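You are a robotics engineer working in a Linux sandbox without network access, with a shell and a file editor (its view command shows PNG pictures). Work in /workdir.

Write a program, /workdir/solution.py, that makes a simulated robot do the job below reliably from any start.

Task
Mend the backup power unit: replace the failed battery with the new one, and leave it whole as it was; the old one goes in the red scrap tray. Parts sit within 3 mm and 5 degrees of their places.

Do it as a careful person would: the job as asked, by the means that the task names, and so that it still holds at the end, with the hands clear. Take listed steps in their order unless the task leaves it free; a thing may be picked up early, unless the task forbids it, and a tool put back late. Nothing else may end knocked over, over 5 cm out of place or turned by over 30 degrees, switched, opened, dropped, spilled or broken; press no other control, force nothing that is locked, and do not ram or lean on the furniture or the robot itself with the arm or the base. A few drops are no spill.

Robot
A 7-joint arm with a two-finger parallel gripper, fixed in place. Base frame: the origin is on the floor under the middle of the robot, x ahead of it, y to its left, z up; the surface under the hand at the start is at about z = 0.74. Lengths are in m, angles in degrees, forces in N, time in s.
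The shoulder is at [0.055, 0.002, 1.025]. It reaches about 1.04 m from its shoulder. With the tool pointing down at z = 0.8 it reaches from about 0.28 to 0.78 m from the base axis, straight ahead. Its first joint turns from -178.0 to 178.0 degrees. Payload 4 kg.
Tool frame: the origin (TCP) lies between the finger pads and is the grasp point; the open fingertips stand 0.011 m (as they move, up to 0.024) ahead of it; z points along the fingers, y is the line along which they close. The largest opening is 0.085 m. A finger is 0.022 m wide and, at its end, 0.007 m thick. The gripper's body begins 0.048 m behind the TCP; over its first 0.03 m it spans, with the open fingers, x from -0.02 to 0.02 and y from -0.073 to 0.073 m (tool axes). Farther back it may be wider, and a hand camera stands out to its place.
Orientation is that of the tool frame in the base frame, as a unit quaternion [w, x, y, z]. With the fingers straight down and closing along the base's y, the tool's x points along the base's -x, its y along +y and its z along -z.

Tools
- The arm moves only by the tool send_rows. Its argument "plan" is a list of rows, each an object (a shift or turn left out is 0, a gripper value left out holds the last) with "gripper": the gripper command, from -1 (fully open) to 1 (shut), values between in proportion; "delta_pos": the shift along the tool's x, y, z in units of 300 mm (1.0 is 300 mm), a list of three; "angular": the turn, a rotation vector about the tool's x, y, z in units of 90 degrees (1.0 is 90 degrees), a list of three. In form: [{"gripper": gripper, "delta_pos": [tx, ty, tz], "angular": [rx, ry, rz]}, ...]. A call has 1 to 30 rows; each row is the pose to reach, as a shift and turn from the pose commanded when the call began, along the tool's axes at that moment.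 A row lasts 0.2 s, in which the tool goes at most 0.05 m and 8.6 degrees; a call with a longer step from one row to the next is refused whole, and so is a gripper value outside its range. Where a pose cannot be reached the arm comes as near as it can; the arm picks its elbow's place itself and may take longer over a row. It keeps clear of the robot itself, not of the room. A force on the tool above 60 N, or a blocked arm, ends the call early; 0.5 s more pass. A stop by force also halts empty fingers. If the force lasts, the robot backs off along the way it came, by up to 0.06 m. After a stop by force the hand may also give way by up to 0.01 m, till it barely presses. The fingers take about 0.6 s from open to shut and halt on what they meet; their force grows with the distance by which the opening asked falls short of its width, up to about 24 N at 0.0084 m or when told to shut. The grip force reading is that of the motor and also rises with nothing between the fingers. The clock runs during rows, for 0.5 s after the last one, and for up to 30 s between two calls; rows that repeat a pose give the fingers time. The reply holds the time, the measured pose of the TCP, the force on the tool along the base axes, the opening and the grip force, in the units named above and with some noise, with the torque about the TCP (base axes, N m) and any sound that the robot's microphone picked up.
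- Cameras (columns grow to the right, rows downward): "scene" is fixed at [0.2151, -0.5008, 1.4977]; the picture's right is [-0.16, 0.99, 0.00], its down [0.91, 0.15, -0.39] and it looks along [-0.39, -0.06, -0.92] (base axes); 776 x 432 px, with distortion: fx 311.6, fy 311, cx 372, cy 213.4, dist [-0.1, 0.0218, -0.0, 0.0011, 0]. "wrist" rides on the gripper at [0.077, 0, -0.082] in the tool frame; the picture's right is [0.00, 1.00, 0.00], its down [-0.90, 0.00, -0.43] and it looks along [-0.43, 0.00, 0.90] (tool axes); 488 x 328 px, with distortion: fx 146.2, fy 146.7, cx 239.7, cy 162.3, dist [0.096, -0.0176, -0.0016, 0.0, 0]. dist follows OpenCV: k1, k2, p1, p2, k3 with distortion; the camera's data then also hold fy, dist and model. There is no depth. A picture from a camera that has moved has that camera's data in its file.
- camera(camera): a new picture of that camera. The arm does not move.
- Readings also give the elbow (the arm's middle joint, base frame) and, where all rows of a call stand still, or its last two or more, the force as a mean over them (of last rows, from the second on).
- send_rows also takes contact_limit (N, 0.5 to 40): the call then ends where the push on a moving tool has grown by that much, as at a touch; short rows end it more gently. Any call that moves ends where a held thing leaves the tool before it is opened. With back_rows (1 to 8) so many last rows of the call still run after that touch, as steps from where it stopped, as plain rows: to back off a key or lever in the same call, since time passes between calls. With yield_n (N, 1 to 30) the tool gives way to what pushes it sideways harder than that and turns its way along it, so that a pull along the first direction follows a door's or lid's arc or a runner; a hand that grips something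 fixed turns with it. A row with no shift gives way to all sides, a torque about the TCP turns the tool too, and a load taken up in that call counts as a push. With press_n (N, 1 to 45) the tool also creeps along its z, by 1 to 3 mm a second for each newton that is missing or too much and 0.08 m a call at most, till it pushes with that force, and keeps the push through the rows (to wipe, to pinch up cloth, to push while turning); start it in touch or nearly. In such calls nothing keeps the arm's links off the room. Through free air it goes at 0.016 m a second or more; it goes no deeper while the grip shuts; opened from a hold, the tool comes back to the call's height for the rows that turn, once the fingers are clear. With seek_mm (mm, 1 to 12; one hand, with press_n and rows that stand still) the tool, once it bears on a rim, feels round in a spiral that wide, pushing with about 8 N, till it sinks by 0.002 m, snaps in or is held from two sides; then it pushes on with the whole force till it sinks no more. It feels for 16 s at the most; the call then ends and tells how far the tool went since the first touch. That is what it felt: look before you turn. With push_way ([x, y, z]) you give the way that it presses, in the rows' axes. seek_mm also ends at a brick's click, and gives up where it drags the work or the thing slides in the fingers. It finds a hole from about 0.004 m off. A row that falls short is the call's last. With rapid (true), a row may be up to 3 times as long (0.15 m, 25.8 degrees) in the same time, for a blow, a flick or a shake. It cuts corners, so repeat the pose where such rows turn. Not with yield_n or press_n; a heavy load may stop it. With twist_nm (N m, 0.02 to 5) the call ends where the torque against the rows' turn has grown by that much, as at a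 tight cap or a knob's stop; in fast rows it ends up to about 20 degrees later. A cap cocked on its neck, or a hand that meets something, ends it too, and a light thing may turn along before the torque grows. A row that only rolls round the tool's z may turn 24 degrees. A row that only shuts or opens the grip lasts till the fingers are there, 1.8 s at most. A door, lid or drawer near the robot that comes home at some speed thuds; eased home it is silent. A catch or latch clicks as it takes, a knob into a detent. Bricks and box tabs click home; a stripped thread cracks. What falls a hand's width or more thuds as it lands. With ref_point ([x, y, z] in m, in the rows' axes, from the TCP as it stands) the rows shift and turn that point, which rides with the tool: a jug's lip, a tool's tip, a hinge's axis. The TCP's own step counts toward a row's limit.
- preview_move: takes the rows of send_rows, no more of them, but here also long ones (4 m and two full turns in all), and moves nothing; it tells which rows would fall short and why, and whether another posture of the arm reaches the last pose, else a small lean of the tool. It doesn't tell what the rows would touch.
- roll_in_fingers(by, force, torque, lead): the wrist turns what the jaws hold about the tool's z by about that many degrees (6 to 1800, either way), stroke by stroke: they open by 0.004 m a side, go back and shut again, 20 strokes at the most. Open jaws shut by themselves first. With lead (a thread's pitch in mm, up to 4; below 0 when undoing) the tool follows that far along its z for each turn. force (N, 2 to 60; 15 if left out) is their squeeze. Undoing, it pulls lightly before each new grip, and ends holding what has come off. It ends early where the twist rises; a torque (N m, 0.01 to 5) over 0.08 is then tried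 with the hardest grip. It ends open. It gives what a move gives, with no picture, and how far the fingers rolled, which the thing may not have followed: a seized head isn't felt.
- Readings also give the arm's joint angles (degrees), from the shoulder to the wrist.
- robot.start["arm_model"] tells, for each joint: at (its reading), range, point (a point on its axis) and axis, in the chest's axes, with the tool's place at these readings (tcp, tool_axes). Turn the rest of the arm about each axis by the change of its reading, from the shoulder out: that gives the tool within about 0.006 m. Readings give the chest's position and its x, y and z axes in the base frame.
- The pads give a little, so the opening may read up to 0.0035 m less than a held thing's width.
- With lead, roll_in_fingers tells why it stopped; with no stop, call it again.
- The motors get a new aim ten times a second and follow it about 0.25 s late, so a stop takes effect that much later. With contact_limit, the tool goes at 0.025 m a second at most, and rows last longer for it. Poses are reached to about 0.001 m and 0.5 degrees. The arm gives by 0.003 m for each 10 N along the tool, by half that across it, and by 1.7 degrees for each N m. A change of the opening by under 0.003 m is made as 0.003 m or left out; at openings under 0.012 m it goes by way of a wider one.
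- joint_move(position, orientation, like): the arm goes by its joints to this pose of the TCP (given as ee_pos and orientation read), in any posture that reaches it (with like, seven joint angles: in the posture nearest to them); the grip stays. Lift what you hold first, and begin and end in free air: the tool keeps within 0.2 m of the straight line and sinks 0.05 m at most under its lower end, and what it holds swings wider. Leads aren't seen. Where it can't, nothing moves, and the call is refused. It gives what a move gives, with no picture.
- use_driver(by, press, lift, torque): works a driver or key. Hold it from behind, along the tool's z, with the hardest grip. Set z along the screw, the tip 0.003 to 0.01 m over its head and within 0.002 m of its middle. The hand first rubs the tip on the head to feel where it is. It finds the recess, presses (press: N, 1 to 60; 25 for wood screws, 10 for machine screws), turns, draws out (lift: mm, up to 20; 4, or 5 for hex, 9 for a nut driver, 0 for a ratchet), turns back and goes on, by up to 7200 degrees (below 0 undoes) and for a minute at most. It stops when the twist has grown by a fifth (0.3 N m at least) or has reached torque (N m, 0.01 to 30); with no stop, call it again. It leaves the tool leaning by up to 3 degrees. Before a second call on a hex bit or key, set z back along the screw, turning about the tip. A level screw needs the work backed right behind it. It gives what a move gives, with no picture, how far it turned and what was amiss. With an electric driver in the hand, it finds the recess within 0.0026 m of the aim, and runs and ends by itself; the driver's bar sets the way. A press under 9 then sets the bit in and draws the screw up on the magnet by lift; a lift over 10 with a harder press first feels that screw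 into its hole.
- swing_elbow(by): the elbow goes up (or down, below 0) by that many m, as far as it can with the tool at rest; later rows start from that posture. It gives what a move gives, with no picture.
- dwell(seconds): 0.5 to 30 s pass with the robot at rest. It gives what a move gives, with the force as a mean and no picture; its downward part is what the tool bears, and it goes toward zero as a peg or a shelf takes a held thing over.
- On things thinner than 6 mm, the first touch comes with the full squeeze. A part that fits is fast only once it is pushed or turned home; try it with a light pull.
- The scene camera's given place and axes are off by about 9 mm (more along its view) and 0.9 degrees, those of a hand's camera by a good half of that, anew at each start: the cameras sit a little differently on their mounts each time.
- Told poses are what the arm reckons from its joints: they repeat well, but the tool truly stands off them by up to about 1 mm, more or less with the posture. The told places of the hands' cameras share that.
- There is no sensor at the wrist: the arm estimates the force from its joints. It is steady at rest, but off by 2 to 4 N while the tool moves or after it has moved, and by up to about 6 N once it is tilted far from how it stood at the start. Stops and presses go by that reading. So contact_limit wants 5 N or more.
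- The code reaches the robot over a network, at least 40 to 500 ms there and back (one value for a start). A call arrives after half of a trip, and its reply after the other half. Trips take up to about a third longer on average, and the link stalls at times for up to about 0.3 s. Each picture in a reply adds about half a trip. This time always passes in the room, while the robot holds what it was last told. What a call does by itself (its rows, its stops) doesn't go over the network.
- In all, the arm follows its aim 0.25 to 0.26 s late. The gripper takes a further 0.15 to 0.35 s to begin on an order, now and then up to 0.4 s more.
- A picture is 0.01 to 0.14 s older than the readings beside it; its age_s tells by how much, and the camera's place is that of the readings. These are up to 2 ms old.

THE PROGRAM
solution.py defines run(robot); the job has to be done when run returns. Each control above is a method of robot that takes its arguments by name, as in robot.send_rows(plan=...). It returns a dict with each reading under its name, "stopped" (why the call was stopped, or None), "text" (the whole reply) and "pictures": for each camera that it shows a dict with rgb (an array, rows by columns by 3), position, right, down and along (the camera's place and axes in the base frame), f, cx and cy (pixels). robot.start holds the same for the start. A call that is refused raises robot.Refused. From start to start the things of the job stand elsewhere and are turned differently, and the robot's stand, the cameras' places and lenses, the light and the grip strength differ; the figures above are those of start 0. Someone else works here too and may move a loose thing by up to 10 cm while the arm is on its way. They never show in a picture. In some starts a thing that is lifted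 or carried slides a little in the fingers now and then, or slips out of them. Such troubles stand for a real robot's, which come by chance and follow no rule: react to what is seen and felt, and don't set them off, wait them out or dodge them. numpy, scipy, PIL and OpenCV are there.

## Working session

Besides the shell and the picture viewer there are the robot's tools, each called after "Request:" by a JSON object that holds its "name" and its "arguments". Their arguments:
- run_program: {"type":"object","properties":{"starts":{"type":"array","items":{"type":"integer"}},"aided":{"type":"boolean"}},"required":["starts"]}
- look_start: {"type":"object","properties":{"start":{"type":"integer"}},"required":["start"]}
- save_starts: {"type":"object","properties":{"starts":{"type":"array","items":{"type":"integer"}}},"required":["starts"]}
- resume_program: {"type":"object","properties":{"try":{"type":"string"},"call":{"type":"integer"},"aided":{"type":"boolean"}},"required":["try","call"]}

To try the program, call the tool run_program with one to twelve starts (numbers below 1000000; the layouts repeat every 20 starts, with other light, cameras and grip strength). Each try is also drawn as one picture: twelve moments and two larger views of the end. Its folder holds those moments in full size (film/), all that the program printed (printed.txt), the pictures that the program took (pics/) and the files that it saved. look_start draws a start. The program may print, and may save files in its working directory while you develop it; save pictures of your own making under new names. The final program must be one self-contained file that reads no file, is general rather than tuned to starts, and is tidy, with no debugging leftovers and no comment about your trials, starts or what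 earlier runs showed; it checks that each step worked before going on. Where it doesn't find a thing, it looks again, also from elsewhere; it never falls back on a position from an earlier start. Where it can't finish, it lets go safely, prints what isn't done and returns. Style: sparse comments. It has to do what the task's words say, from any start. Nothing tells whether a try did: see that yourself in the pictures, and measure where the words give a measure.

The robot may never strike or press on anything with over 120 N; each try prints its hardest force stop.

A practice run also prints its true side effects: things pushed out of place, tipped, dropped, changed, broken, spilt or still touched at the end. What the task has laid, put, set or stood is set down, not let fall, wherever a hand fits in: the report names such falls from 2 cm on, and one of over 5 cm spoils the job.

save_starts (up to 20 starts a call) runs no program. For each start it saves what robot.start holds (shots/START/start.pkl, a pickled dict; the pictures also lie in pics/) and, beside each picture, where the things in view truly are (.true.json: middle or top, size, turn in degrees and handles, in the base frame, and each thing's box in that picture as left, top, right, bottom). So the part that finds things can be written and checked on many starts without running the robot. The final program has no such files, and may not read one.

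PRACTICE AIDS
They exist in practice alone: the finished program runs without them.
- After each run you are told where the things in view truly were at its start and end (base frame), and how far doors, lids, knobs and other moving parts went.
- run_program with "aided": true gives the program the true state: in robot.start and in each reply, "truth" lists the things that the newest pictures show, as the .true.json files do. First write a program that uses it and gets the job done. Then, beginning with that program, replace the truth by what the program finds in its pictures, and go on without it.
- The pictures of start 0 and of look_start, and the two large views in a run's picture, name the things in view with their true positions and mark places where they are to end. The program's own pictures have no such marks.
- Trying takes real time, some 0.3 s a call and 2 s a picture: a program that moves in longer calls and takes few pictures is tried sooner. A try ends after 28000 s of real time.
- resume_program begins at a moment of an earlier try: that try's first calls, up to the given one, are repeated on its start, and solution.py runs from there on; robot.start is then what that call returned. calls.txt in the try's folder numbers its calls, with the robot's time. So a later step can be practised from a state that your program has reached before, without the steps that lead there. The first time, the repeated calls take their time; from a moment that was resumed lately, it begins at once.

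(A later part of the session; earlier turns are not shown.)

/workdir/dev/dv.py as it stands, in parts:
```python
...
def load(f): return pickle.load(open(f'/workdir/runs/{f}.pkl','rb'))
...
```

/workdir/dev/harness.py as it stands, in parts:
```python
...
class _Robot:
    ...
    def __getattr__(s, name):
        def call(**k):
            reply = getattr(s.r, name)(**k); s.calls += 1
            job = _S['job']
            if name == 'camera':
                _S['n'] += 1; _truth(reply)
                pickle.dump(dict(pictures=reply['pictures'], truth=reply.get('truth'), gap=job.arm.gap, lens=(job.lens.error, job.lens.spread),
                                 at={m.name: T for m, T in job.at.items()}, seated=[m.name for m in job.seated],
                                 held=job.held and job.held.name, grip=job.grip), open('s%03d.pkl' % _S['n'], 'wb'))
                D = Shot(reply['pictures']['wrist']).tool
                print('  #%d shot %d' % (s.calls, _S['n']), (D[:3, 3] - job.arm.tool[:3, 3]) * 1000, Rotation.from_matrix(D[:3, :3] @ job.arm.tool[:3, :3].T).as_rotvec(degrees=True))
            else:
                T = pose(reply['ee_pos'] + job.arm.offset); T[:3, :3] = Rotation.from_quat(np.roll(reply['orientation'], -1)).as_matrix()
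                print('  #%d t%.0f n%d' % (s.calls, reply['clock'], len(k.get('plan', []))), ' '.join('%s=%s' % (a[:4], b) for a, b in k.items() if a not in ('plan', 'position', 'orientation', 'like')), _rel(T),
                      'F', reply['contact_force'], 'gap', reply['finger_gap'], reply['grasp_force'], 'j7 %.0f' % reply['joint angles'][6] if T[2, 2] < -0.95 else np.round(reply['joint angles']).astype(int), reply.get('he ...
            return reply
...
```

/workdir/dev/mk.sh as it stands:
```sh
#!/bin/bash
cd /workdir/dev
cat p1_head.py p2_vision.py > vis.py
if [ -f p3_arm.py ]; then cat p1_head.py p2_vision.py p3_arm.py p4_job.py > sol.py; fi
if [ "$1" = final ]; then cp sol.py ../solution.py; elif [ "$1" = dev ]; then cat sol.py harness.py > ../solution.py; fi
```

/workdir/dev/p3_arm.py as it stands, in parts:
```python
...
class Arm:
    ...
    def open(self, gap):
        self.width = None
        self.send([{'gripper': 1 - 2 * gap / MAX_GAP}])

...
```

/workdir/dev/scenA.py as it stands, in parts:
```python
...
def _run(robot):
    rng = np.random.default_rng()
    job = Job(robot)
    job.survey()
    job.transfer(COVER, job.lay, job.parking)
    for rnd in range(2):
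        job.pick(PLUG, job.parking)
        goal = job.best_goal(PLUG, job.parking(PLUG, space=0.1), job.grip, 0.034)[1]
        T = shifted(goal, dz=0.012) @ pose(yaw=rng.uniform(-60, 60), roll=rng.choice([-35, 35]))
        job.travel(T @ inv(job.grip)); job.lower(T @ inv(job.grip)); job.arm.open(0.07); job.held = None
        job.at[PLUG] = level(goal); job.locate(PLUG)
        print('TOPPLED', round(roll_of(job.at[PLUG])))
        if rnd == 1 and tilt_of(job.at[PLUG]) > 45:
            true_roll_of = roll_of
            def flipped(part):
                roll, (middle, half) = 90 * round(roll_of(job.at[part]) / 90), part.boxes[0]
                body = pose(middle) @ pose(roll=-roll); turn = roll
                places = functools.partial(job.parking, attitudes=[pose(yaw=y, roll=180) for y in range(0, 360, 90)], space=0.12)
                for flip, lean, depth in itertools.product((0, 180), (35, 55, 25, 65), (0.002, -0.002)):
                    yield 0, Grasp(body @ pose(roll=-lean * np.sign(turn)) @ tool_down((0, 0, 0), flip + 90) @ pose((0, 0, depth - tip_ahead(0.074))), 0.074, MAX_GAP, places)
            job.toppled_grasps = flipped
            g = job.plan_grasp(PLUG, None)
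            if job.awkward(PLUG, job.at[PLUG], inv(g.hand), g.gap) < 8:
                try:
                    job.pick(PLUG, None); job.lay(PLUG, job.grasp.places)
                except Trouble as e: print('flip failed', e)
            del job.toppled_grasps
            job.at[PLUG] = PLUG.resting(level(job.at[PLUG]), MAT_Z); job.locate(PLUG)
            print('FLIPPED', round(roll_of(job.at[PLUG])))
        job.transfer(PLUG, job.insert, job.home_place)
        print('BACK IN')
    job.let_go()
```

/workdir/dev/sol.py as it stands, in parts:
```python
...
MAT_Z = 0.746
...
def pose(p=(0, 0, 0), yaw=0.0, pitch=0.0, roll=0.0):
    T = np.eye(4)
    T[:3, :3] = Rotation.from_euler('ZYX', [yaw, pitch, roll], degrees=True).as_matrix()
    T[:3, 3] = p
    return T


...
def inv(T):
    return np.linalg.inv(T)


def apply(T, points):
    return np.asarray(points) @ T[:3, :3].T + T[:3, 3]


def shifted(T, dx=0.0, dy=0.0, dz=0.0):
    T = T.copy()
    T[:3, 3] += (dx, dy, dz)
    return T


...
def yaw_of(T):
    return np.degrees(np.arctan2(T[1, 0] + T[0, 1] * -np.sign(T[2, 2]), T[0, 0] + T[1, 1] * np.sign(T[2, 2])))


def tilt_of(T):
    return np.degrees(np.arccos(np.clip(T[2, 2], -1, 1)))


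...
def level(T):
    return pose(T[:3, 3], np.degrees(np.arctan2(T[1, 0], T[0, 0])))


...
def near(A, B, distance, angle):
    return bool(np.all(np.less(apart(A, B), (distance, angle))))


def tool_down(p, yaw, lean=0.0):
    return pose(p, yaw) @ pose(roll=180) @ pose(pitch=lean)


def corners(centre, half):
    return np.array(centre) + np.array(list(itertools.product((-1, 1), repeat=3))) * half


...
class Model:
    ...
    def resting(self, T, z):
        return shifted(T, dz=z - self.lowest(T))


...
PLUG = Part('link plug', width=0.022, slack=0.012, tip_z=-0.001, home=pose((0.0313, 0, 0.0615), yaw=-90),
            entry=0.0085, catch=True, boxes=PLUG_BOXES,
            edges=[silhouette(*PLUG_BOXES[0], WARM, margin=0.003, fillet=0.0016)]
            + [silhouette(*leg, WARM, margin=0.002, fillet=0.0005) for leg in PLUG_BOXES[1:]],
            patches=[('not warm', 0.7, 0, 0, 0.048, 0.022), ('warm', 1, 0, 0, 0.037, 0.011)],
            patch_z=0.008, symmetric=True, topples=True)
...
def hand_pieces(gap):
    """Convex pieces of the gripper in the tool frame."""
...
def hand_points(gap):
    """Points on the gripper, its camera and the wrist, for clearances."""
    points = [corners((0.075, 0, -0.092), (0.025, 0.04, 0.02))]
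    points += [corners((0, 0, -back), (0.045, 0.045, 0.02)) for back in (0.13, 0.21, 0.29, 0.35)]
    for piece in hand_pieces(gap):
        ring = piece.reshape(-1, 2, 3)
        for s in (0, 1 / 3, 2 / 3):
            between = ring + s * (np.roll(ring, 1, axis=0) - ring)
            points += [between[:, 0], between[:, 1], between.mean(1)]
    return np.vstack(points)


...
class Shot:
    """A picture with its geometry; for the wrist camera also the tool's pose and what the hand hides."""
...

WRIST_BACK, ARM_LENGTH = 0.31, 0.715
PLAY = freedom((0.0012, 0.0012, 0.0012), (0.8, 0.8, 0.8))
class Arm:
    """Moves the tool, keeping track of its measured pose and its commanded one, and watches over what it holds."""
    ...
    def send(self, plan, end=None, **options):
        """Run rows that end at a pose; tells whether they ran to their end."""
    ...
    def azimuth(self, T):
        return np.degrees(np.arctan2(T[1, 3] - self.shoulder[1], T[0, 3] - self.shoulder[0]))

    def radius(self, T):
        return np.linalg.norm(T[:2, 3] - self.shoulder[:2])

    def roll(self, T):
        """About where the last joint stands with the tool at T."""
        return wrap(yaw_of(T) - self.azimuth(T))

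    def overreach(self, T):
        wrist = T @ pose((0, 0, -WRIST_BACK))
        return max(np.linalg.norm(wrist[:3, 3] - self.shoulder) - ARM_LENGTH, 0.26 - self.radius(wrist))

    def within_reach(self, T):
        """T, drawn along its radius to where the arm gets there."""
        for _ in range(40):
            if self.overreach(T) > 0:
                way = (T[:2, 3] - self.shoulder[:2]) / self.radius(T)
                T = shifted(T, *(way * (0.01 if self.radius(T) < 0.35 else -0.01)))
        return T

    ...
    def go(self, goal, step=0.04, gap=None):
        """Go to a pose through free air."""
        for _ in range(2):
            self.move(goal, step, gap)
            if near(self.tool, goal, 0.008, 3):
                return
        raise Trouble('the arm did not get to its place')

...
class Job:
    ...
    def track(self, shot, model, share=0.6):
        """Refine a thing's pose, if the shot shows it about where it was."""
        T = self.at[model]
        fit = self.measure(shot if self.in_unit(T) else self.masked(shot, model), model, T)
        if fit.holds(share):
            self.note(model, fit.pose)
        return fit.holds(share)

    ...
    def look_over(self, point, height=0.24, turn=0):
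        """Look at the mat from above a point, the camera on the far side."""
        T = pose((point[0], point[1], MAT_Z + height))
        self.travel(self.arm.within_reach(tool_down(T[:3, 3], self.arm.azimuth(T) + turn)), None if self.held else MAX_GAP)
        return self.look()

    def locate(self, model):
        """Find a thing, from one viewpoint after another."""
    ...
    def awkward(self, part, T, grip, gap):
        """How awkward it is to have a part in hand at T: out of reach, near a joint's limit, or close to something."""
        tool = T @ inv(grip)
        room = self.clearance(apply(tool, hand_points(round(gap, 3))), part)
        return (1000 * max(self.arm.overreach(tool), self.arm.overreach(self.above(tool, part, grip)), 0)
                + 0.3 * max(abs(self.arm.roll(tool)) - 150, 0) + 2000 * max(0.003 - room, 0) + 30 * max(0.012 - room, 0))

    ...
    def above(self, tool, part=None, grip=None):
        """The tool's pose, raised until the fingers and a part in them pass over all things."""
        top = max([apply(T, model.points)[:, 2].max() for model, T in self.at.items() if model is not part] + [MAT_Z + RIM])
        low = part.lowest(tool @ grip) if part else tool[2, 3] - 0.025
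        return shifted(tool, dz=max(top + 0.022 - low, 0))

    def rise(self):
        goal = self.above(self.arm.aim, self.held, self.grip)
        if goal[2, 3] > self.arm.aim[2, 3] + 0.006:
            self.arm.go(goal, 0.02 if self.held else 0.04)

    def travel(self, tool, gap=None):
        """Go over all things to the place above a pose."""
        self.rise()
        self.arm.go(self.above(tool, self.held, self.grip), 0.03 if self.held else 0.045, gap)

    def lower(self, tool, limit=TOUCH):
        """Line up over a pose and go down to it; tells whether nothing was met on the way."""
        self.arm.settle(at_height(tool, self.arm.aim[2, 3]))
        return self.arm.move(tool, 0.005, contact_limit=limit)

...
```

```bash
cd /workdir/runs; sed -n '/TOPPLED/,$p' 015_start3/log.txt | cut -c1-210 | head -90
```

```text
TOPPLED 0
== pick link plug
     grasp [ 0.    0.   23.26] [  0.   0. 180.] 0.022 0.034 0.0s
  #36 t63 n5  (-243.2 132.8 122.5 y-95.6 t-0.2) F [-1.3, 0.0, -0.3] gap 0.0335 0.0 j7 36  
  #37 shot 13 [-0.31  0.18 -0.34] [-0.08 -0.07  0.05]
     track link plug True good 0.93/33 dev 0.31 (-244.2 133.0 11.0 y-95.8 t90.0) err(1.2 0.3 -0.0 y-10.6 T90) !!!
     grasp [  0.   -19.48   4.25] [  0.   0. -90.] 0.0145 0.026500000000000003 1.0s
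  #38 t65 n2  (-240.0 132.4 122.8 y-95.6 t-0.2) F [-1.4, 0.0, 0.1] gap 0.0266 0.0 j7 36  
  #39 shot 14 [-0.25 -0.33 -0.18] [-0.11 -0.09  0.03]
     track link plug True good 0.93/38 dev 0.32 (-244.3 132.7 11.0 y-95.6 t90.0) err(1.3 -0.1 -0.0 y-10.4 T90) !!!
  #40 t70 n20 cont=12 (-239.9 132.6 30.6 y-95.8 t-0.3) F [-0.6, 0.5, -0.3] gap 0.0266 0.1 j7 41  
  #41 shot 15 [ 0.15 -0.07 -0.52] [-0.02 -0.12  0.18]
     track link plug True good 0.99/34 dev 0.19 (-244.5 132.7 11.0 y-95.5 t90.0) err(1.2 -0.1 -0.0 y-10.3 T90) !!!
  #42 t71 n1  (-240.0 132.3 30.7 y-95.6 t-0.3) F [-0.6, 0.2, -0.3] gap 0.014 38.8 j7 41  
  #43 t73 n5  (-240.2 132.0 50.7 y-95.6 t-0.3) F [-1.1, 1.4, -1.9] gap 0.014 38.8 j7 40  
The link plug has toppled and is being set upright.
== lay link plug
  #44 t75 n5  (-240.1 132.6 129.3 y-95.6 t-0.3) F [-0.4, 1.0, -0.5] gap 0.014 39.1 j7 35  
  #45 t76 n2  (-264.2 134.6 129.0 y-90.3 t-0.3) F [-1.0, 0.4, -0.8] gap 0.014 39.0 j7 44  
  #46 shot 16 [-0.02  0.08 -0.51] [-0.02 -0.07  0.15]
     grip good 1.00/17 dev 0.63 [-0.46  4.79 19.68] [-0.05 -0.24 90.17] (-269.0 135.0 108.8 y-90.3 t89.9) err(0.3 1.1 -0.2 y-28.1 T90) !!!
  #47 t77 n2  (-264.1 134.7 129.0 y-90.3 t-0.3) F [-1.2, 0.4, -0.8] gap 0.014 39.2 j7 44  
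  #48 t82 n22 cont=9 (-263.7 134.5 30.8 y-89.8 t-0.3) F [-2.1, 0.7, 1.4] gap 0.014 38.7 j7 49  stopped in row 22: the force on the tool changed by as much as was ask
  #49 shot 17 [-0.01 -0.23 -0.66] [-0.03 -0.15  0.06]
     grip good 0.98/17 dev 0.65 [-0.55  4.83 19.67] [-0.01 -0.24 90.17] (-268.7 134.8 10.5 y-89.8 t89.9) err(0.6 0.1 -0.5 y-1.6 T90)
  #50 t84 n1  (-263.7 134.5 30.8 y-89.8 t-0.3) F [-2.0, 0.5, 0.6] gap 0.0266 0.0 j7 49  
  #51 t85 n4  (-263.9 134.3 123.6 y-89.8 t-0.3) F [-1.2, 0.9, 0.6] gap 0.0266 0.0 j7 44  
  #52 shot 18 [ 0.32 -0.08 -0.61] [-0.06 -0.17  0.06]
     track link plug True good 0.94/39 dev 0.30 (-268.2 134.4 11.0 y-89.6 t90.0) err(1.3 0.2 -0.0 y-6.4 T90) !!!
== pick link plug
     grasp [-0.   -8.49 10.19] [ 90. -55. 180.] 0.0736 0.085 0.3s
  #53 t89 n14  (-257.7 134.7 122.3 y0.7 t-34.8) F [-0.3, 0.9, 0.6] gap 0.0853 0.0 [-34  25  20 131  55  32  49]  
  #54 shot 19 [ 0.02 -0.49 -0.14] [-0.01 -0.15  0.04]
     track link plug True good 0.94/29 dev 0.25 (-268.5 134.1 11.0 y-89.8 t90.0) err(1.2 -0.2 -0.0 y-6.6 T90) !!!
  #55 t91 n2  (-258.6 133.9 122.4 y0.6 t-34.8) F [-0.8, 1.3, 0.8] gap 0.0853 0.0 [-35  25  20 131  55  32  49]  
  #56 t96 n22 cont=12 (-258.8 133.7 19.1 y0.1 t-34.9) F [-0.2, 0.5, 0.8] gap 0.0853 0.0 [-24  48  36 134  80   9  15]  
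  #57 shot 20 [ 0.12 -0.16 -0.09] [ 0.06 -0.1   0.01]
     track link plug True good 1.00/23 dev 0.62 (-269.7 133.8 11.0 y-90.1 t90.0) err(0.7 -1.3 0.0 y-6.8 T90) !!!
  #58 t97 n2  (-259.1 133.0 19.2 y0.0 t-34.7) F [-0.7, 1.3, 0.1] gap 0.0853 0.1 [-24  48  36 133  79   9  16]  
  #59 t99 n1  (-258.8 133.2 19.5 y0.1 t-34.9) F [-1.1, 0.7, 0.3] gap 0.0742 38.8 [-24  48  36 134  80   9  15]  
  #60 t100 n5  (-259.3 133.3 39.9 y0.1 t-35.1) F [-1.0, 1.1, -0.2] gap 0.0742 38.8 [-28  42  31 133  73  15  24]  
The link plug has toppled and is being set upright.
== lay link plug
  #61 t102 n5  (-259.2 133.7 117.1 y0.1 t-35.0) F [-1.2, 0.0, -0.5] gap 0.0742 38.7 [-35  26  20 131  56  32  47]  
  #62 t112 n23  (-260.5 133.5 121.0 y-136.4 t-32.9) F [-2.5, 1.3, -1.4] gap 0.0742 38.6 [-121   52  -86  145  101   72 -122]  
Traceback (most recent call last):
  File "solution.py", line 1233, in run
    _run(_Robot(robot))
    ~~~~^^^^^^^^^^^^^^^
  File "solution.py", line 1268, in _run
    job.transfer(PLUG, job.insert, job.home_place)
    ~~~~~~~~~~~~^^^^^^^^^^^^^^^^^^^^^^^^^^^^^^^^^^
  File "solution.py", line 1096, in transfer
    self.lay(part, self.grasp.places)
    ~~~~~~~~^^^^^^^^^^^^^^^^^^^^^^^^^
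  File "solution.py", line 1203, in g
    print('==', name, getattr(a[0], 'name', '') if a else ''); return f(self, *a, **k)
                                                                      ~^^^^^^^^^^^^^^^
  File "solution.py", line 1003, in lay
    self.travel(planned @ inv(self.grip))
    ~~~~~~~~~~~^^^^^^^^^^^^^^^^^^^^^^^^^^
  File "solution.py", line 958, in travel
    self.arm.go(self.above(tool, self.held, self.grip), 0.03 if self.held else 0.045, gap)
    ~~~~~~~~~~~^^^^^^^^^^^^^^^^^^^^^^^^^^^^^^^^^^^^^^^^^^^^^^^^^^^^^^^^^^^^^^^^^^^^^^^^^^^
  File "solution.py", line 610, in go
    self.move(goal, step, gap)
    ~~~~~~~~~^^^^^^^^^^^^^^^^^
  File "solution.py", line 603, in move
    if not self.send(plan + plan[-1:], T, **options):
           ~~~~~~~~~^^^^^^^^^^^^^^^^^^^^^^^^^^^^^^^^
  File "solution.py", line 536, in send
    self.note(self.robot.send_rows(plan=plan, **options))
              ~~~~~~~~~~~~~~~~~~~~^^^^^^^^^^^^^^^^^^^^^^
  File "solution.py", line 1176, in call
    reply = getattr(s.r, name)(**k); s.calls += 1
Refused: row 1 steps farther than a row can; nothing moved
```

```bash
cd /workdir/runs; sed -n '/TOPPLED/,/BACK IN/p' 015_start2/log.txt | cut -c1-210 | head -130
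```

```text
TOPPLED 0
== pick link plug
     grasp [ 0.    0.   23.26] [  0.   0. 180.] 0.022 0.034 0.0s
  #44 t90 n13  (184.3 88.3 123.1 y-144.7 t-0.2) F [-1.6, -1.8, 1.2] gap 0.0344 0.0 j7 48  
  #45 shot 13 [-0.35 -0.16 -0.46] [-0.11  0.04  0.06]
     track link plug True good 0.96/31 dev 0.32 (183.9 87.9 11.0 y-144.8 t90.0) err(0.3 0.5 0.0 y4.3 T90) !!!
     grasp [ 0.   19.48  4.25] [ 0.  0. 90.] 0.0145 0.026500000000000003 1.2s
  #46 t92 n2  (181.7 91.5 122.4 y-144.7 t-0.2) F [1.3, -0.8, 1.7] gap 0.0264 0.1 j7 47  
  #47 shot 14 [-0.14  0.25 -0.37] [-0.11  0.05  0.11]
     track link plug True good 0.96/35 dev 0.32 (183.9 87.9 11.0 y-145.0 t90.0) err(0.4 0.5 0.0 y4.0 T90) !!!
  #48 t97 n20 cont=12 (181.7 92.0 29.9 y-145.2 t-0.2) F [-0.7, -0.5, 2.9] gap 0.0264 0.2 j7 41  
  #49 shot 15 [-0.29  0.03 -0.19] [-0.11 -0.03  0.1 ]
     track link plug True good 0.99/20 dev 0.33 (184.0 88.4 11.0 y-145.0 t90.0) err(0.1 0.9 0.0 y4.0 T90) !!!
  #50 t99 n1  (181.6 91.8 30.2 y-145.2 t-0.2) F [-1.2, -0.7, 3.3] gap 0.014 22.5 j7 41  
  #51 t101 n5  (181.9 92.1 51.1 y-145.2 t-0.2) F [-1.2, -2.6, -0.6] gap 0.014 21.9 j7 42  
The link plug has toppled and is being set upright.
== lay link plug
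  #52 t102 n5  (182.0 91.8 128.5 y-145.2 t-0.2) F [-1.3, -1.5, -1.1] gap 0.014 22.0 j7 47  
  #53 t107 n18  (155.1 134.9 127.9 y90.0 t-0.2) F [0.0, -0.7, 1.6] gap 0.014 21.7 j7 -61  
  #54 shot 16 [-0.02 -0.09 -0.19] [-0.08  0.11  0.01]
     grip good 1.00/17 dev 0.77 [-0.07 -3.86 19.19] [ -0.15   0.05 -90.15] (151.1 134.8 108.5 y90.1 t90.1) err(2.0 -0.6 -0.5 y-77.9 T90) !!!
  #55 t112 n22 cont=9 (155.5 134.8 30.1 y90.0 t-0.2) F [-1.8, -2.0, 2.7] gap 0.014 21.7 j7 -69  stopped in row 22: the force on the tool changed by as much as was ask
  #56 shot 17 [-0.11 -0.19 -0.22] [-0.11  0.06  0.06]
     grip good 0.98/17 dev 0.75 [-0.16 -3.85 19.15] [ -0.12   0.02 -90.15] (151.3 134.6 10.7 y90.2 t90.1) err(2.3 -0.6 -0.3 y69.2 T90) !!!
  #57 t113 n1  (155.5 134.8 30.2 y90.0 t-0.2) F [-1.8, -1.9, 2.3] gap 0.0272 0.2 j7 -69  
  #58 t115 n4  (155.6 134.7 123.3 y90.0 t-0.3) F [0.7, -0.8, -0.4] gap 0.0272 0.1 j7 -61  
  #59 shot 18 [-0.07  0.37 -0.43] [0.02 0.   0.08]
     track link plug True good 1.00/41 dev 0.30 (150.9 135.0 11.0 y89.7 t90.0) err(1.7 -0.6 0.0 y-4.3 T90) !!!
== pick link plug
     grasp [ 0.    8.49 10.19] [ -90.  -55. -180.] 0.0736 0.085 0.4s
  #60 t119 n14  (161.7 135.1 122.9 y0.0 t-35.3) F [0.6, -0.7, 0.4] gap 0.0852 0.1 [  -3   45  -10   86 -151  -81 -154]  
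  #61 shot 19 [-0.48 -0.18 -0.21] [ 0.01 -0.    0.03]
     track link plug True good 0.97/29 dev 0.28 (150.7 135.3 11.0 y90.2 t90.0) err(1.4 -0.5 0.0 y-3.8 T90) !!!
  #62 t120 n2  (161.6 135.0 122.9 y0.1 t-35.2) F [0.5, -0.6, 0.4] gap 0.0852 0.0 [  -3   45  -10   86 -151  -81 -154]  
  #63 t125 n22 cont=12 (160.9 135.3 19.1 y0.1 t-35.2) F [0.5, -0.2, 2.7] gap 0.0852 0.1 [  -2   55   -8   88 -149  -69 -159]  
  #64 shot 20 [-0.31 -0.15 -0.11] [-0.02 -0.01 -0.02]
     track link plug True good 0.85/12 dev 0.97 (149.9 134.9 11.5 y91.0 t88.3) err(1.1 -1.4 0.5 y-2.9 T90) !!!
  #65 t126 n2  (160.0 135.3 20.6 y1.3 t-33.5) F [0.7, -1.1, 1.4] gap 0.0852 0.1 [  -2   54   -8   91 -148  -66 -159]  
  #66 t128 n1  (160.2 135.2 20.8 y1.2 t-33.6) F [-0.2, -0.8, 3.2] gap 0.074 21.3 [  -2   54   -8   90 -148  -67 -159]  
  #67 t130 n5  (159.8 135.0 40.4 y1.2 t-33.4) F [-0.5, -0.9, -0.1] gap 0.074 22.4 [  -3   52  -10   90 -148  -69 -158]  
The link plug has toppled and is being set upright.
== lay link plug
  #68 t132 n5  (159.3 134.6 118.5 y1.3 t-33.3) F [0.6, 0.0, -0.7] gap 0.074 22.1 [  -4   44  -11   89 -150  -77 -154]  
  #69 t137 n23  (-0.3 -5.3 118.3 y156.8 t-17.5) F [0.2, -0.3, 1.2] gap 0.074 22.3 j7 20  
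  #70 t141 n17  (-168.1 -56.1 119.2 y-90.1 t-54.6) F [0.6, -0.3, 1.5] gap 0.074 22.2 [-106   58  -59  130  -20  -44   63]  
  #71 shot 21 [ 0.2  -0.62 -0.02] [-0.13  0.06  0.03]
     grip good 0.85/12 dev 5.38 [-3.04 -0.04 13.43] [ -89.89    0.02 -125.3 ] (-168.4 -65.9 108.9 y0.0 t0.3) err(1.3 -0.4 -0.1 y0.0 T2)
  #72 t146 n22 cont=9 (-168.9 -57.5 34.1 y-90.2 t-53.7) F [1.9, -0.8, 1.3] gap 0.074 21.6 [-103   72  -53  128  -11  -52   64]  stopped in row 20: the force on the tool changed by as much as was ask
  #73 shot 22 [ 0.03 -0.55 -0.17] [-0.05  0.   -0.11]
     grip good 0.87/13 dev 5.31 [-2.99 -0.04 13.44] [ -89.8     0.01 -125.3 ] (-169.2 -66.9 23.5 y-0.3 t1.1) err(1.4 -0.8 0.5 y-0.3 T3)
  #74 t148 n6  (-168.1 -54.9 120.2 y-90.1 t-54.7) F [-0.3, 0.0, 0.8] gap 0.074 21.2 [-105   58  -59  130  -20  -44   63]  
  #75 t152 n9  (-0.5 0.8 240.0 y-83.5 t-0.2) F [-0.3, -0.7, 0.1] gap 0.074 21.6 j7 9  
  #76 shot 23 [-0.09 -0.05 -0.42] [-0.11  0.05  0.04]
     grip good 1.00/20 dev 4.98 [-3.09 -0.04 13.39] [ -90.05    0.05 -125.28] (-0.9 4.0 226.2 y6.7 t54.8) err(0.2 0.4 0.2 y-1.3 T56)
Trying again: something is in the way of the link plug.
The link plug has toppled and is being set upright.
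== lay link plug
  #77 t156 n12  (-269.3 -56.4 119.8 y-89.8 t-54.8) F [0.6, 0.2, 2.1] gap 0.074 21.8 [-119   59  -58  121  -14  -26   68]  
  #78 shot 24 [ 0.01 -0.23 -0.28] [ 0.02 -0.    0.01]
     grip good 0.93/14 dev 5.53 [-2.18 -0.04 13.42] [ -89.92    0.03 -125.28] (-269.4 -66.3 110.0 y0.2 t0.0) err(0.1 0.8 3.0 y0.2 T2) !!!
  #79 t157 n2  (-268.8 -55.6 119.5 y-89.6 t-54.7) F [-0.6, -0.4, 2.2] gap 0.074 21.8 [-119   59  -58  121  -14  -26   68]  
  #80 t162 n22 cont=9 (-268.6 -55.8 24.6 y-89.7 t-54.9) F [-0.8, 0.1, 2.6] gap 0.074 22.0 [-118   75  -54  120   -4  -35   72]  stopped in row 22: the force on the tool changed by as much as was ask
  #81 shot 25 [-0.25 -0.18 -0.29] [-0.06 -0.02  0.08]
     grip good 0.87/13 dev 5.43 [-1.74 -0.04 13.45] [ -89.82    0.02 -125.28] (-268.8 -65.8 15.1 y0.2 t0.3) err(0.2 0.6 3.1 y0.3 T2) !!!
  #82 t164 n1  (-268.5 -55.9 24.5 y-89.7 t-54.9) F [-0.1, -0.3, 1.6] gap 0.0852 0.1 [-118   75  -54  120   -4  -35   72]  
  #83 t165 n4  (-268.3 -55.4 123.0 y-89.7 t-54.9) F [0.2, -0.5, 0.4] gap 0.0852 0.1 [-119   59  -59  121  -14  -26   69]  
  #84 shot 26 [-0.02 -0.31 -0.08] [-0.07 -0.04  0.05]
     track link plug True good 1.00/24 dev 0.35 (-268.8 -66.9 11.5 y0.1 t0.0) err(0.9 -1.2 0.5 y0.2 T0)
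== pick link plug
     grasp [ 0.    0.   23.26] [  0.   0. 180.] 0.022 0.034 0.0s
  #85 t169 n16  (-268.8 -67.5 123.6 y-0.0 t-0.3) F [-0.6, -0.6, 1.7] gap 0.0344 0.0 j7 97  
  #86 shot 27 [-0.13  0.21 -0.5 ] [-0.01  0.01  0.11]
     track link plug True good 0.92/28 dev 0.53 (-269.4 -65.8 11.5 y-0.0 t0.0) err(-0.2 -0.8 0.5 y-0.0 T0)
  #87 t170 n2  (-269.3 -66.0 122.3 y-0.0 t-0.3) F [1.1, -1.2, 1.2] gap 0.0344 0.1 j7 97  
  #88 t175 n19 cont=12 (-268.5 -65.6 34.3 y-0.0 t-0.3) F [-0.1, -1.1, 0.4] gap 0.0344 0.0 j7 96  
  #89 shot 28 [-0.16 -0.03 -0.02] [0.   0.   0.07]
     track link plug True good 0.93/28 dev 0.32 (-269.6 -66.2 11.5 y-0.1 t0.0) err(-0.1 -1.3 0.5 y-0.1 T0)
  #90 t176 n2  (-269.2 -66.7 34.6 y-0.0 t-0.1) F [-0.2, 0.0, 1.3] gap 0.0344 0.1 j7 96  
  #91 t177 n1  (-269.1 -66.8 34.7 y-0.0 t-0.3) F [-0.5, -0.8, 0.3] gap 0.022 22.0 j7 96  
  #92 t179 n5  (-269.4 -67.0 55.7 y-0.0 t-0.2) F [-1.1, 0.8, -1.3] gap 0.022 22.0 j7 96  
== insert link plug
  #93 t181 n5  (-269.3 -66.4 132.4 y-0.0 t-0.2) F [-0.5, -1.2, 0.4] gap 0.022 22.1 j7 98  
  #94 t184 n13  (30.1 0.1 133.1 y-89.7 t-0.2) F [-1.6, -1.0, 1.2] gap 0.022 21.5 j7 -12  
  #95 shot 29 [-0.39  0.23 -0.57] [0.   0.03 0.1 ]
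     grip good 0.79/11 dev 1.29 [-0.4   0.21 23.16] [   0.31    0.18 -179.83] (29.7 1.0 109.4 y-89.9 t0.1) err(-0.1 1.0 -0.6 y0.1 T0)
     track power unit True good 1.00/95 dev 0.17 [448.9 -308.6 y44.96] err(0.2 -0.3 0.0 y-0.0 T0)
  #96 t185 n2  (31.3 0.3 132.9 y-89.5 t-0.2) F [-0.9, -1.7, 1.0] gap 0.022 21.8 j7 -12  
  #97 t188 n9 cont=12 (31.5 -0.5 97.0 y-89.5 t-0.2) F [0.3, 0.0, 3.3] gap 0.022 21.8 j7 -12  
  #98 shot 30 [-0.32  0.2  -0.37] [ 0.01  0.02 -0.01]
     grip good 0.81/12 dev 0.94 [-0.66  0.31 23.11] [   0.2     0.16 -179.83] (31.1 0.6 73.5 y-89.7 t0.1) err(-0.5 0.7 -0.5 y0.3 T0)
     track power unit True good 0.95/80 dev 0.16 [449.0 -308.9 y45.03] err(0.3 -0.6 0.0 y0.0 T0)
  #99 t189 n2  (31.7 -0.2 97.0 y-89.5 t-0.2) F [0.3, -0.1, 3.3] gap 0.022 22.3 j7 -12  
== press_home link plug
  #100 t192 n10  (31.7 0.4 83.8 y-89.5 t-0.2) F [-6.9, 4.8, 26.1] gap 0.022 21.9 j7 -12 snap 
  #101 t193 n4  (31.6 0.3 83.9 y-89.5 t-0.2) F [-1.0, 1.4, 4.6] gap 0.022 22.0 j7 -12  
  #102 t195 n1  (31.6 0.3 84.0 y-89.5 t-0.2) F [-0.4, -0.6, 3.0] gap 0.034 0.0 j7 -12  
  #103 t196 n2  (31.8 -0.3 123.3 y-89.5 t-0.2) F [0.2, -0.4, 1.5] gap 0.034 0.0 j7 -12  
  #104 shot 31 [-0.23  0.25 -0.32] [ 0.04  0.03 -0.02]
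     track power unit True good 0.98/90 dev 0.18 [449.0 -308.6 y44.98] err(0.3 -0.3 0.0 y-0.0 T0)
     track link plug True good 0.92/28 dev 0.45 (31.1 0.6 61.5 y-89.7 t0.0) err(0.6 -0.2 0.5 y0.3 T0)
BACK IN
TOPPLED 0
== pick link plug
     grasp [ 0.    0.   23.26] [  0.   0. 180.] 0.022 0.034 0.0s
  #118 t219 n7  (167.5 144.8 122.5 y-98.8 t-0.3) F [0.6, -0.2, 3.3] gap 0.0344 0.1 j7 -40  
  #119 shot 35 [-0.25  0.32 -0.42] [-0.17 -0.    0.01]
     track link plug True good 0.92/28 dev 0.53 (168.0 145.1 11.5 y-99.5 t0.0) err(-0.0 0.5 0.5 y-0.5 T0)
  #120 t220 n2  (167.4 145.0 122.4 y-99.2 t-0.2) F [0.6, 0.2, 2.8] gap 0.0344 0.1 j7 -41  
  #121 t225 n19 cont=12 (167.9 145.1 34.7 y-99.2 t-0.2) F [0.7, -0.3, 3.8] gap 0.0344 0.0 j7 -40  
  #122 shot 36 [-0.37  0.2  -0.39] [-0.06 -0.03 -0.05]
     track link plug True good 0.98/30 dev 0.33 (167.6 145.0 11.5 y-99.7 t0.0) err(-0.3 0.1 0.5 y-0.6 T0)
  #123 t226 n1  (168.0 144.9 34.9 y-99.7 t-0.3) F [-0.2, 0.5, 4.0] gap 0.022 21.9 j7 -40  
  #124 t228 n5  (168.2 145.3 55.2 y-99.7 t-0.3) F [-0.7, -0.2, -0.2] gap 0.022 21.4 j7 -40  
== insert link plug
  #125 t230 n5  (168.1 145.6 132.8 y-99.7 t-0.1) F [-0.1, -1.2, -0.4] gap 0.022 21.9 j7 -41  
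  #126 t232 n9  (31.7 0.1 132.5 y-90.3 t-0.3) F [0.3, -1.0, 0.7] gap 0.022 21.5 j7 -10  
  #127 shot 37 [-0.16  0.06  0.27] [-0.12  0.02  0.04]
     grip good 0.68/10 dev 1.48 [-0.23  0.31 23.34] [ -0.03   0.23 180.  ] (31.2 0.6 109.4 y-90.2 t0.1) err(-0.4 0.6 0.4 y-0.2 T0)
     track power unit True good 1.00/94 dev 0.18 [448.9 -308.7 y45.06] err(0.2 -0.4 0.0 y0.1 T0)
  #128 t235 n9 cont=12 (31.6 0.1 97.7 y-89.8 t-0.3) F [-0.3, -0.8, 2.3] gap 0.022 21.7 j7 -10  
  #129 shot 38 [-0.3   0.04 -0.49] [-0.15 -0.02  0.04]
     grip good 0.77/11 dev 0.96 [-0.12  0.31 23.32] [ -0.02   0.23 179.99] (31.1 0.5 73.9 y-89.8 t0.1) err(-0.5 0.6 -0.1 y0.3 T0)
     track power unit True good 0.95/79 dev 0.16 [448.9 -308.9 y45.02] err(0.2 -0.6 0.0 y0.0 T0)
== press_home link plug
  #130 t238 n10  (31.7 0.6 84.3 y-89.7 t-0.3) F [-6.1, 4.4, 25.3] gap 0.022 22.2 j7 -9 snap 
  #131 t239 n4  (31.7 0.6 84.4 y-89.7 t-0.3) F [0.2, -0.9, 2.4] gap 0.022 22.0 j7 -9  
  #132 t240 n1  (31.7 0.6 84.4 y-89.7 t-0.3) F [0.4, -1.0, 2.3] gap 0.034 0.0 j7 -9  
  #133 t241 n2  (31.8 0.1 123.8 y-89.7 t-0.1) F [-0.1, -1.2, 0.7] gap 0.034 0.1 j7 -9  
  #134 shot 39 [-0.19  0.32 -0.28] [ 0.   -0.05 -0.04]
     track power unit True good 1.00/92 dev 0.18 [449.2 -308.5 y45.02] err(0.5 -0.2 0.0 y0.0 T0)
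```

```bash
cd /workdir/dev; cp p3_arm.py p3_arm.v2; python - <<'E'
import pickle,numpy as np
s=pickle.load(open('/workdir/shots/0/start.pkl','rb'))
m=s['arm_model']; P=np.array(m['point']); print(P, np.array(m['axis']), m['range'], m['tcp'])
print(np.linalg.norm(P[3]-P[1]),np.linalg.norm(P[5]-P[3]),np.linalg.norm(np.array(m['tcp'])-P[5]))
E
cat t13.py
```

```text
[[ 0.06    0.     -0.1284]
 [ 0.055   0.002   0.    ]
 [ 0.0317 -0.0394  0.2051]
 [ 0.0192 -0.0872  0.4096]
 [-0.1109 -0.2499  0.4003]
 [-0.1794 -0.3306  0.3958]
 [-0.1793 -0.3306  0.2284]] [[ 0.000e+00  0.000e+00  1.000e+00]
 [ 9.293e-01 -3.692e-01  0.000e+00]
 [ 8.250e-02  2.078e-01 -9.747e-01]
 [ 7.614e-01 -6.442e-01 -7.280e-02]
 [ 6.477e-01  7.607e-01  4.240e-02]
 [ 7.614e-01 -6.482e-01 -2.000e-04]
 [ 1.000e-04 -2.000e-04  1.000e+00]] [[-175.0, 175.0], [-126.0, 126.0], [-175.0, 175.0], [2.0, 145.0], [-175.0, 175.0], [-117.0, 117.0], [-175.0, 175.0]] [-0.1793, -0.3306, 0.0863]
0.4207260866644711 0.3144454801710465 0.30950001615508843
# offline: plan the uprighting for random toppled plugs in all layouts seen
from sol import *
import pickle,glob,time,sys
np.set_printoptions(precision=2,suppress=True,linewidth=200)
M={m.name:m for m in (UNIT,TRAY,COVER,PLUG,OLD,NEW)}
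def job_of(run):
    fs=sorted(glob.glob(f'{run}/s*.pkl')); D=[pickle.load(open(f,'rb')) for f in fs]
    j=Job.__new__(Job); j.arm=Arm.__new__(Arm); j.arm.shoulder=np.array([0.06,0,1.025]); j.held=None
    k=[i for i,d in enumerate(D) if np.any(d['lens'][0])][0]
    j.lens=Lens(); j.lens.error,j.lens.spread=D[k]['lens']
    j.at={M[n]:T for n,T in D[k]['at'].items() if n not in('scrap tray','new battery')}; j.seated={COVER,PLUG,OLD}
    j.map_mat(Shot(D[k-2]['pictures']['wrist'],j.lens))
    d=[d for d in D if d['held']=='link plug' and 'new battery' in d['seated']]
    if not d: return
    j.at={M[n]:T for n,T in d[0]['at'].items()}; j.seated={NEW}
    return j
if __name__=='__main__':
  rng=np.random.default_rng(0)
  for run in sorted(glob.glob('/workdir/runs/01[12]_*')):
    j=job_of(run)
    if not j: continue
    P=j.at[PLUG]; out=[]; t=time.time()
    for k in range(6):
        while True:
            a=rng.uniform(0,6.28); T=PLUG.resting(shifted(P,0.08*np.cos(a),0.08*np.sin(a))@pose(yaw=rng.uniform(-40,40),roll=[90,-90,90,-90,180,90][k]),MAT_Z)
            if k==5: T=PLUG.resting(j.at[UNIT]@PLUG.home@pose((0,-0.01,0),roll=90),MAT_Z+0.058); break
            rim=apply(T,PLUG.face)
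            if j.free_mat(rim)>0.002 and min(m.distance(U,rim) for m,U in j.at.items() if m is not PLUG)>0.012: break
        j.at[PLUG]=T; seq=''
        for step in range(5):
            if tilt_of(j.at[PLUG])<45: break
            g=j.plan_grasp(PLUG,j.home_place); c1=j.awkward(PLUG,j.at[PLUG],inv(g.hand),g.gap)
            c2,G=j.best_goal(PLUG,g.places(PLUG),inv(g.hand),g.gap)
            seq+='%s%.0f(%.1f,%.1f) '%('E' if g.width>0.05 else 'S',180-tilt_of(j.at[PLUG]@g.hand),c1,c2)
            j.at[PLUG]=G
        out.append(seq)
    print(run[-8:],'back %.3f'%(inv(j.at[UNIT])@j.back)[1,3],'| '.join(out),'%.0fs'%(time.time()-t))
```

View /workdir/runs/015_start2/film.png

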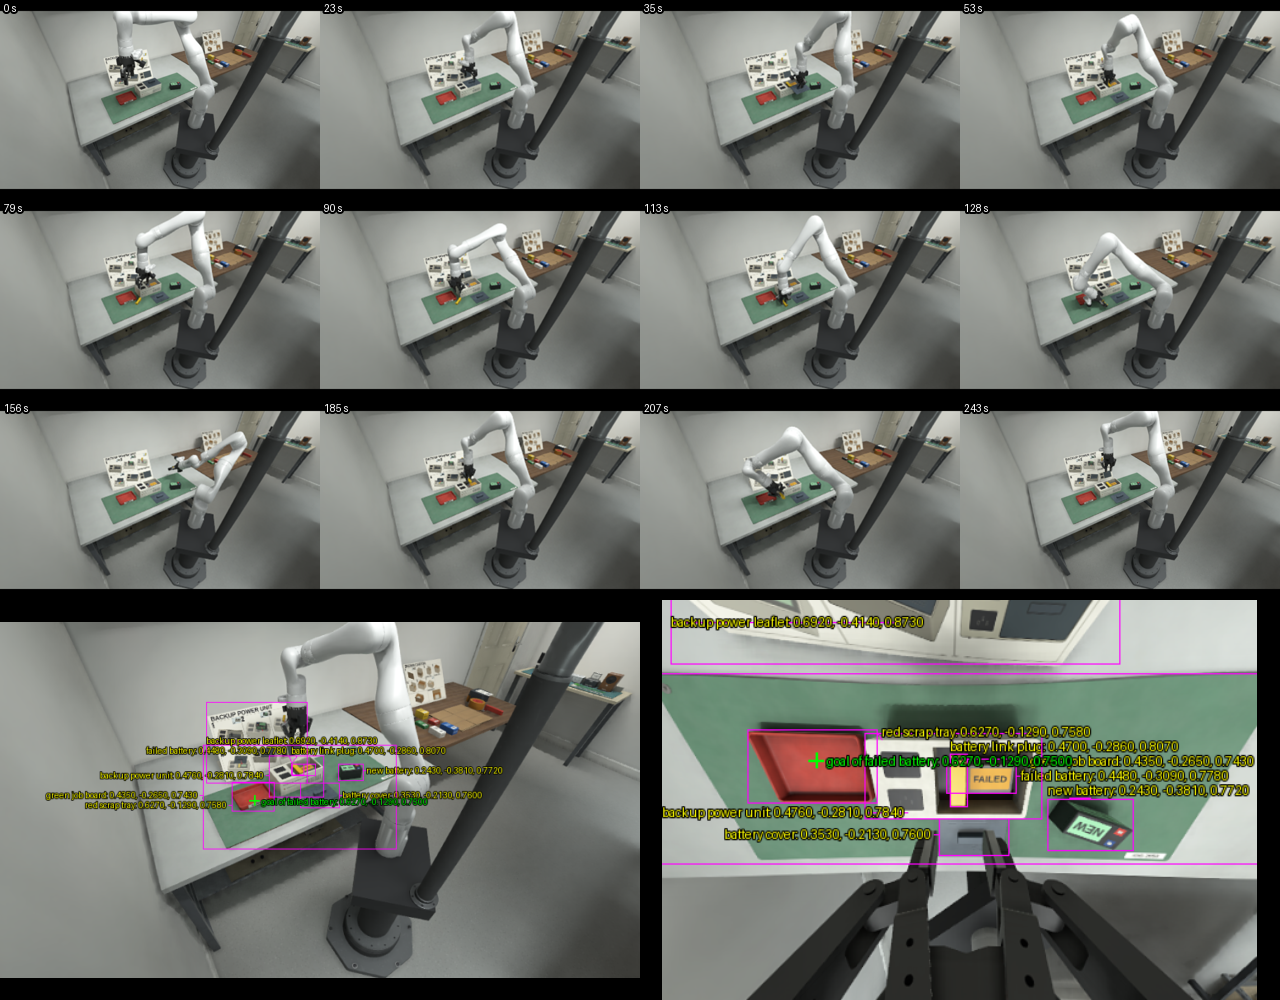

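```bash
cd /workdir/dev; python - <<'E'
s=open('p3_arm.py').read()
s=s.replace("WRIST_BACK, ARM_LENGTH = 0.31, 0.715","UPPER_ARM, FOREARM, WRIST_BACK, ARM_LENGTH = 0.421, 0.314, 0.31, 0.715")
old=s[s.index("    def roll(self, T):"):s.index("    def overreach")]
new='''    def wrist_angles(self, T):
        """Where the last three joints stand with the tool at T and the elbow up."""
        wrist = T @ pose((0, 0, -WRIST_BACK))
        d = np.clip(np.linalg.norm(wrist[:3, 3] - self.shoulder), 0.15, ARM_LENGTH)
        slope = (np.arctan2(self.radius(wrist), wrist[2, 3] - self.shoulder[2])
                 + np.arccos((FOREARM ** 2 + d ** 2 - UPPER_ARM ** 2) / (2 * FOREARM * d)))
        forearm = pose(yaw=self.azimuth(wrist), pitch=np.degrees(slope))
        return Rotation.from_matrix((inv(forearm) @ T @ pose(yaw=180))[:3, :3]).as_euler('ZYZ', degrees=True)

    def strain(self, T):
        """By how many degrees the wrist's joints leave their easy ranges."""
        return np.maximum(abs(self.wrist_angles(T) - (0, 66, 0)) - (80, 46, 150), 0).sum()

'''
s=s.replace(old,new)
s=s.replace('''            if not self.send(plan + plan[-1:], T, **options):
                return False''','''            if not (self.send(plan + plan[-1:], T, **options) and near(self.aim, T, 0.02, 5)):
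                return False''')
open('p3_arm.py','w').write(s)
s=open('p4_job.py').read()
s=s.replace("0.3 * max(abs(self.arm.roll(tool)) - 150, 0)","0.3 * self.arm.strain(tool)")
open('p4_job.py','w').write(s)
E
./mk.sh; cat > t16.py <<'E'
from sol import *
import re
a=Arm.__new__(Arm); a.shoulder=np.array([0.06,0,1.025])
U=pose((0.4489,-0.3086,0.746),45)
import pickle
np.set_printoptions(precision=0,suppress=True)
for r,n in (('015_start2',13),('015_start2',19),('015_start2',20),('015_start2',22),('015_start2',26),('015_start3',13),('015_start3',19),('015_start3',20)):
    d=pickle.load(open(f'/workdir/runs/{r}/s{n:03d}.pkl','rb')); T=Shot(d['pictures']['wrist']).tool
    print(r,n,a.wrist_angles(T),a.strain(T))
E
python t16.py; time python t13.py
```

```text
015_start2 13 [-0. 51. 86.] 0.0
015_start2 19 [-23.  78. -32.] 0.0
015_start2 20 [-25.  67. -26.] 0.0
015_start2 22 [160.  56. 179.] 109.23756558317484
015_start2 26 [ 134.   42. -165.] 69.39948762964167
015_start3 13 [  0.  41. -26.] 0.0
015_start3 19 [-62.  40. -41.] 0.0
015_start3 20 [-89.  35.  -8.] 8.742817566345238
1_start0 back -0.115 S0(0.2,0.2) E35(0.2,0.2) | E35(0.2,0.2) | E25(0.2,0.2) | E35(0.2,0.2) | E35(0.9,0.3) E35(0.2,0.2) | S0(0.2,0.2) E35(0.2,0.2)  11s
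_start12 back -0.114 E35(0.2,0.5) | S0(0.2,0.3) E35(0.2,0.5) | E35(0.3,0.5) | E25(0.2,0.7) | E35(0.8,0.6) E25(0.2,0.7) | S0(0.2,0.3) E35(0.2,0.5)  12s
_start14 back -0.115 E35(0.3,0.2) | S0(0.2,0.2) E35(0.2,0.2) | E35(0.2,0.2) | S0(1.6,0.2) E35(0.2,0.2) | S0(7.7,0.3) E35(0.8,0.3) E35(0.2,0.2) | S0(0.2,0.2) E35(0.2,0.2)  14s
1_start4 back -0.115 S0(0.2,0.2) E35(0.2,0.2) | E25(0.2,0.2) | E35(0.2,0.2) | S0(0.2,0.2) E35(0.3,0.2) | S0(0.3,0.3) E35(0.8,0.3) E35(0.2,0.2) | S0(0.2,0.2) E35(0.2,0.2)  12s
1_start8 back -0.115 E35(0.2,0.2) | S0(0.2,0.2) E35(0.3,0.2) | E25(0.2,0.3) | E35(0.2,0.2) | E35(0.8,0.3) E35(0.2,0.2) | S0(0.2,0.2) E35(0.2,0.2)  8s
_start10 back -0.115 E35(0.2,0.2) | S0(0.2,0.2) E35(0.2,0.2) | S0(0.2,0.2) E35(0.2,0.2) | E35(0.2,0.2) | E35(0.8,0.3) E35(0.2,0.2) | S0(0.2,0.2) E35(0.2,0.2)  11s
_start11 back -0.115 S0(8.3,0.2) E35(0.2,0.9) | S0(6.3,0.2) E35(0.2,0.9) | S0(0.2,0.2) E35(0.2,0.9) | E25(5.4,0.9) | E35(0.7,1.0) S0(0.2,0.2) E35(0.2,0.9) | S0(0.2,0.2) E35(0.2,0.9)  19s
_start13 back -0.115 S0(0.2,0.2) E35(0.2,0.2) | E35(0.2,0.2) | S0(0.2,0.2) E35(0.2,0.2) | E35(0.2,0.2) | S0(0.3,0.3) E35(0.8,0.3) E35(0.2,0.2) | S0(0.2,0.2) E35(0.2,0.2)  15s
_start15 back -0.115 E35(0.2,0.2) | E55(4.8,0.1) | E35(0.2,0.2) | E35(0.3,0.1) | E35(0.8,0.3) E35(0.2,0.2) | S0(0.2,0.2) E35(0.2,0.2)  7s
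_start16 back -0.115 S0(0.2,0.2) E35(0.2,0.2) | E25(0.2,0.2) | S0(0.2,0.2) E35(0.2,0.2) | S0(0.2,0.2) E35(0.2,0.2) | E25(0.9,0.3) E35(0.2,0.2) | S0(0.2,0.2) E35(0.2,0.2)  11s
_start17 back -0.115 S0(0.2,0.2) E35(0.2,0.2) | S0(0.2,0.2) E35(0.3,0.2) | E25(0.2,0.2) | S0(0.2,0.0) E35(0.3,0.2) | E25(0.7,0.3) E35(0.2,0.2) | S0(0.2,0.2) E35(0.2,0.2)  12s
_start18 back -0.115 S0(0.2,0.2) E35(0.2,0.2) | E25(0.2,1.4) | E25(0.2,1.4) | S0(0.2,0.2) E35(0.2,0.2) | E25(0.2,1.5) E35(0.2,0.2) | S0(0.2,0.2) E35(0.2,0.2)  10s
_start19 back -0.115 E25(0.2,0.3) | E35(0.2,0.2) | S0(0.2,0.2) E25(3.5,0.3) | E25(0.2,0.3) | E35(1.0,0.3) E25(0.2,0.3) | S0(0.2,0.2) E25(3.5,0.3)  12s
_start23 back -0.115 S0(0.2,0.2) E35(0.2,0.2) | E35(0.2,0.2) | E25(0.2,0.2) | E35(0.2,0.2) | E35(0.9,0.3) E35(0.3,0.2) | S0(0.2,0.2) E35(0.2,0.2)  9s
2_start7 back -0.115 E25(4.2,0.2) | E35(0.2,0.2) | S0(0.2,0.2) E35(0.2,0.2) | E35(0.2,0.2) | E35(0.9,0.3) E35(0.2,0.2) | S0(0.2,0.2) E35(0.2,0.2)  10s
real	2m54.004s
user	2m53.909s
sys	0m0.156s
```

```bash
cd /workdir/dev; python - <<'E'
s=open('p4_job.py').read()
old=s[s.index("    def travel(self"):s.index("    def lower(self")]
new='''    def travel(self, tool, gap=None):
        """Go over all things to the place above a pose; a tool that leans far is upright on the way."""
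        self.rise()
        start, goal = self.arm.aim, self.above(tool, self.held, self.grip)
        leans = min(tilt_of(start), tilt_of(goal)) < 158 and not near(start, goal, 0.05, 15)
        for T in [self.arm.within_reach(tool_down(T[:3, 3], yaw_of(T))) for T in (start, goal) if leans] + [goal]:
            self.arm.go(T, 0.03 if self.held else 0.045, gap)

'''
s=s.replace(old,new)
open('p4_job.py','w').write(s)
s=open('p1_head.py').read()
old=s[s.index("    points = [corners((0.075, 0, -0.092)"):s.index("    for piece in hand_pieces(gap):\n        ring")]
new='''    points = [corners((0.075, 0, -0.092), (0.025, half, 0.02)) for half in (0.013, 0.04)]
    points += [apply(pose((0, 0, -back), yaw), [(0.052, 0, 0)]) for back in np.arange(0.11, 0.37, 0.03) for yaw in range(0, 360, 45)]
'''
s=s.replace(old,new)
open('p1_head.py','w').write(s)
s=open('harness.py').read()
s=s.replace("""'j7 %.0f' % reply['joint angles'][6] if T[2, 2] < -0.95""","""'j3 %.0f j7 %.0f' % (reply['joint angles'][2], reply['joint angles'][6]) if T[2, 2] < -0.95""")
open('harness.py','w').write(s)
s=open('scenA.py').read()
s=s.replace("""        T = shifted(goal, dz=0.012) @ pose(yaw=rng.uniform(-60, 60), roll=rng.choice([-35, 35]))
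""","""        opts = [shifted(goal, dz=0.012) @ pose(yaw=rng.uniform(-90, 90), roll=rng.choice([-40, 40])) for _ in range(5)]
        T = min(opts, key=lambda T: job.awkward(PLUG, T, job.grip, 0.07))
""")
s=s.replace("job.at[PLUG] = level(goal); job.locate(PLUG)\n","job.at[PLUG] = level(goal); job.locate(PLUG); job.track(job.look_over(job.at[PLUG][:3, 3], 0.12), PLUG)\n")
s=s.replace("job.at[PLUG] = PLUG.resting(level(job.at[PLUG]), MAT_Z); job.locate(PLUG)\n","job.at[PLUG] = PLUG.resting(level(job.at[PLUG]), MAT_Z); job.locate(PLUG); job.track(job.look_over(job.at[PLUG][:3, 3], 0.12), PLUG)\n")
open('scenA.py','w').write(s)
E
./mk.sh; cat sol.py harness.py scenA.py > ../solution.py
```

```text
(no output)
```

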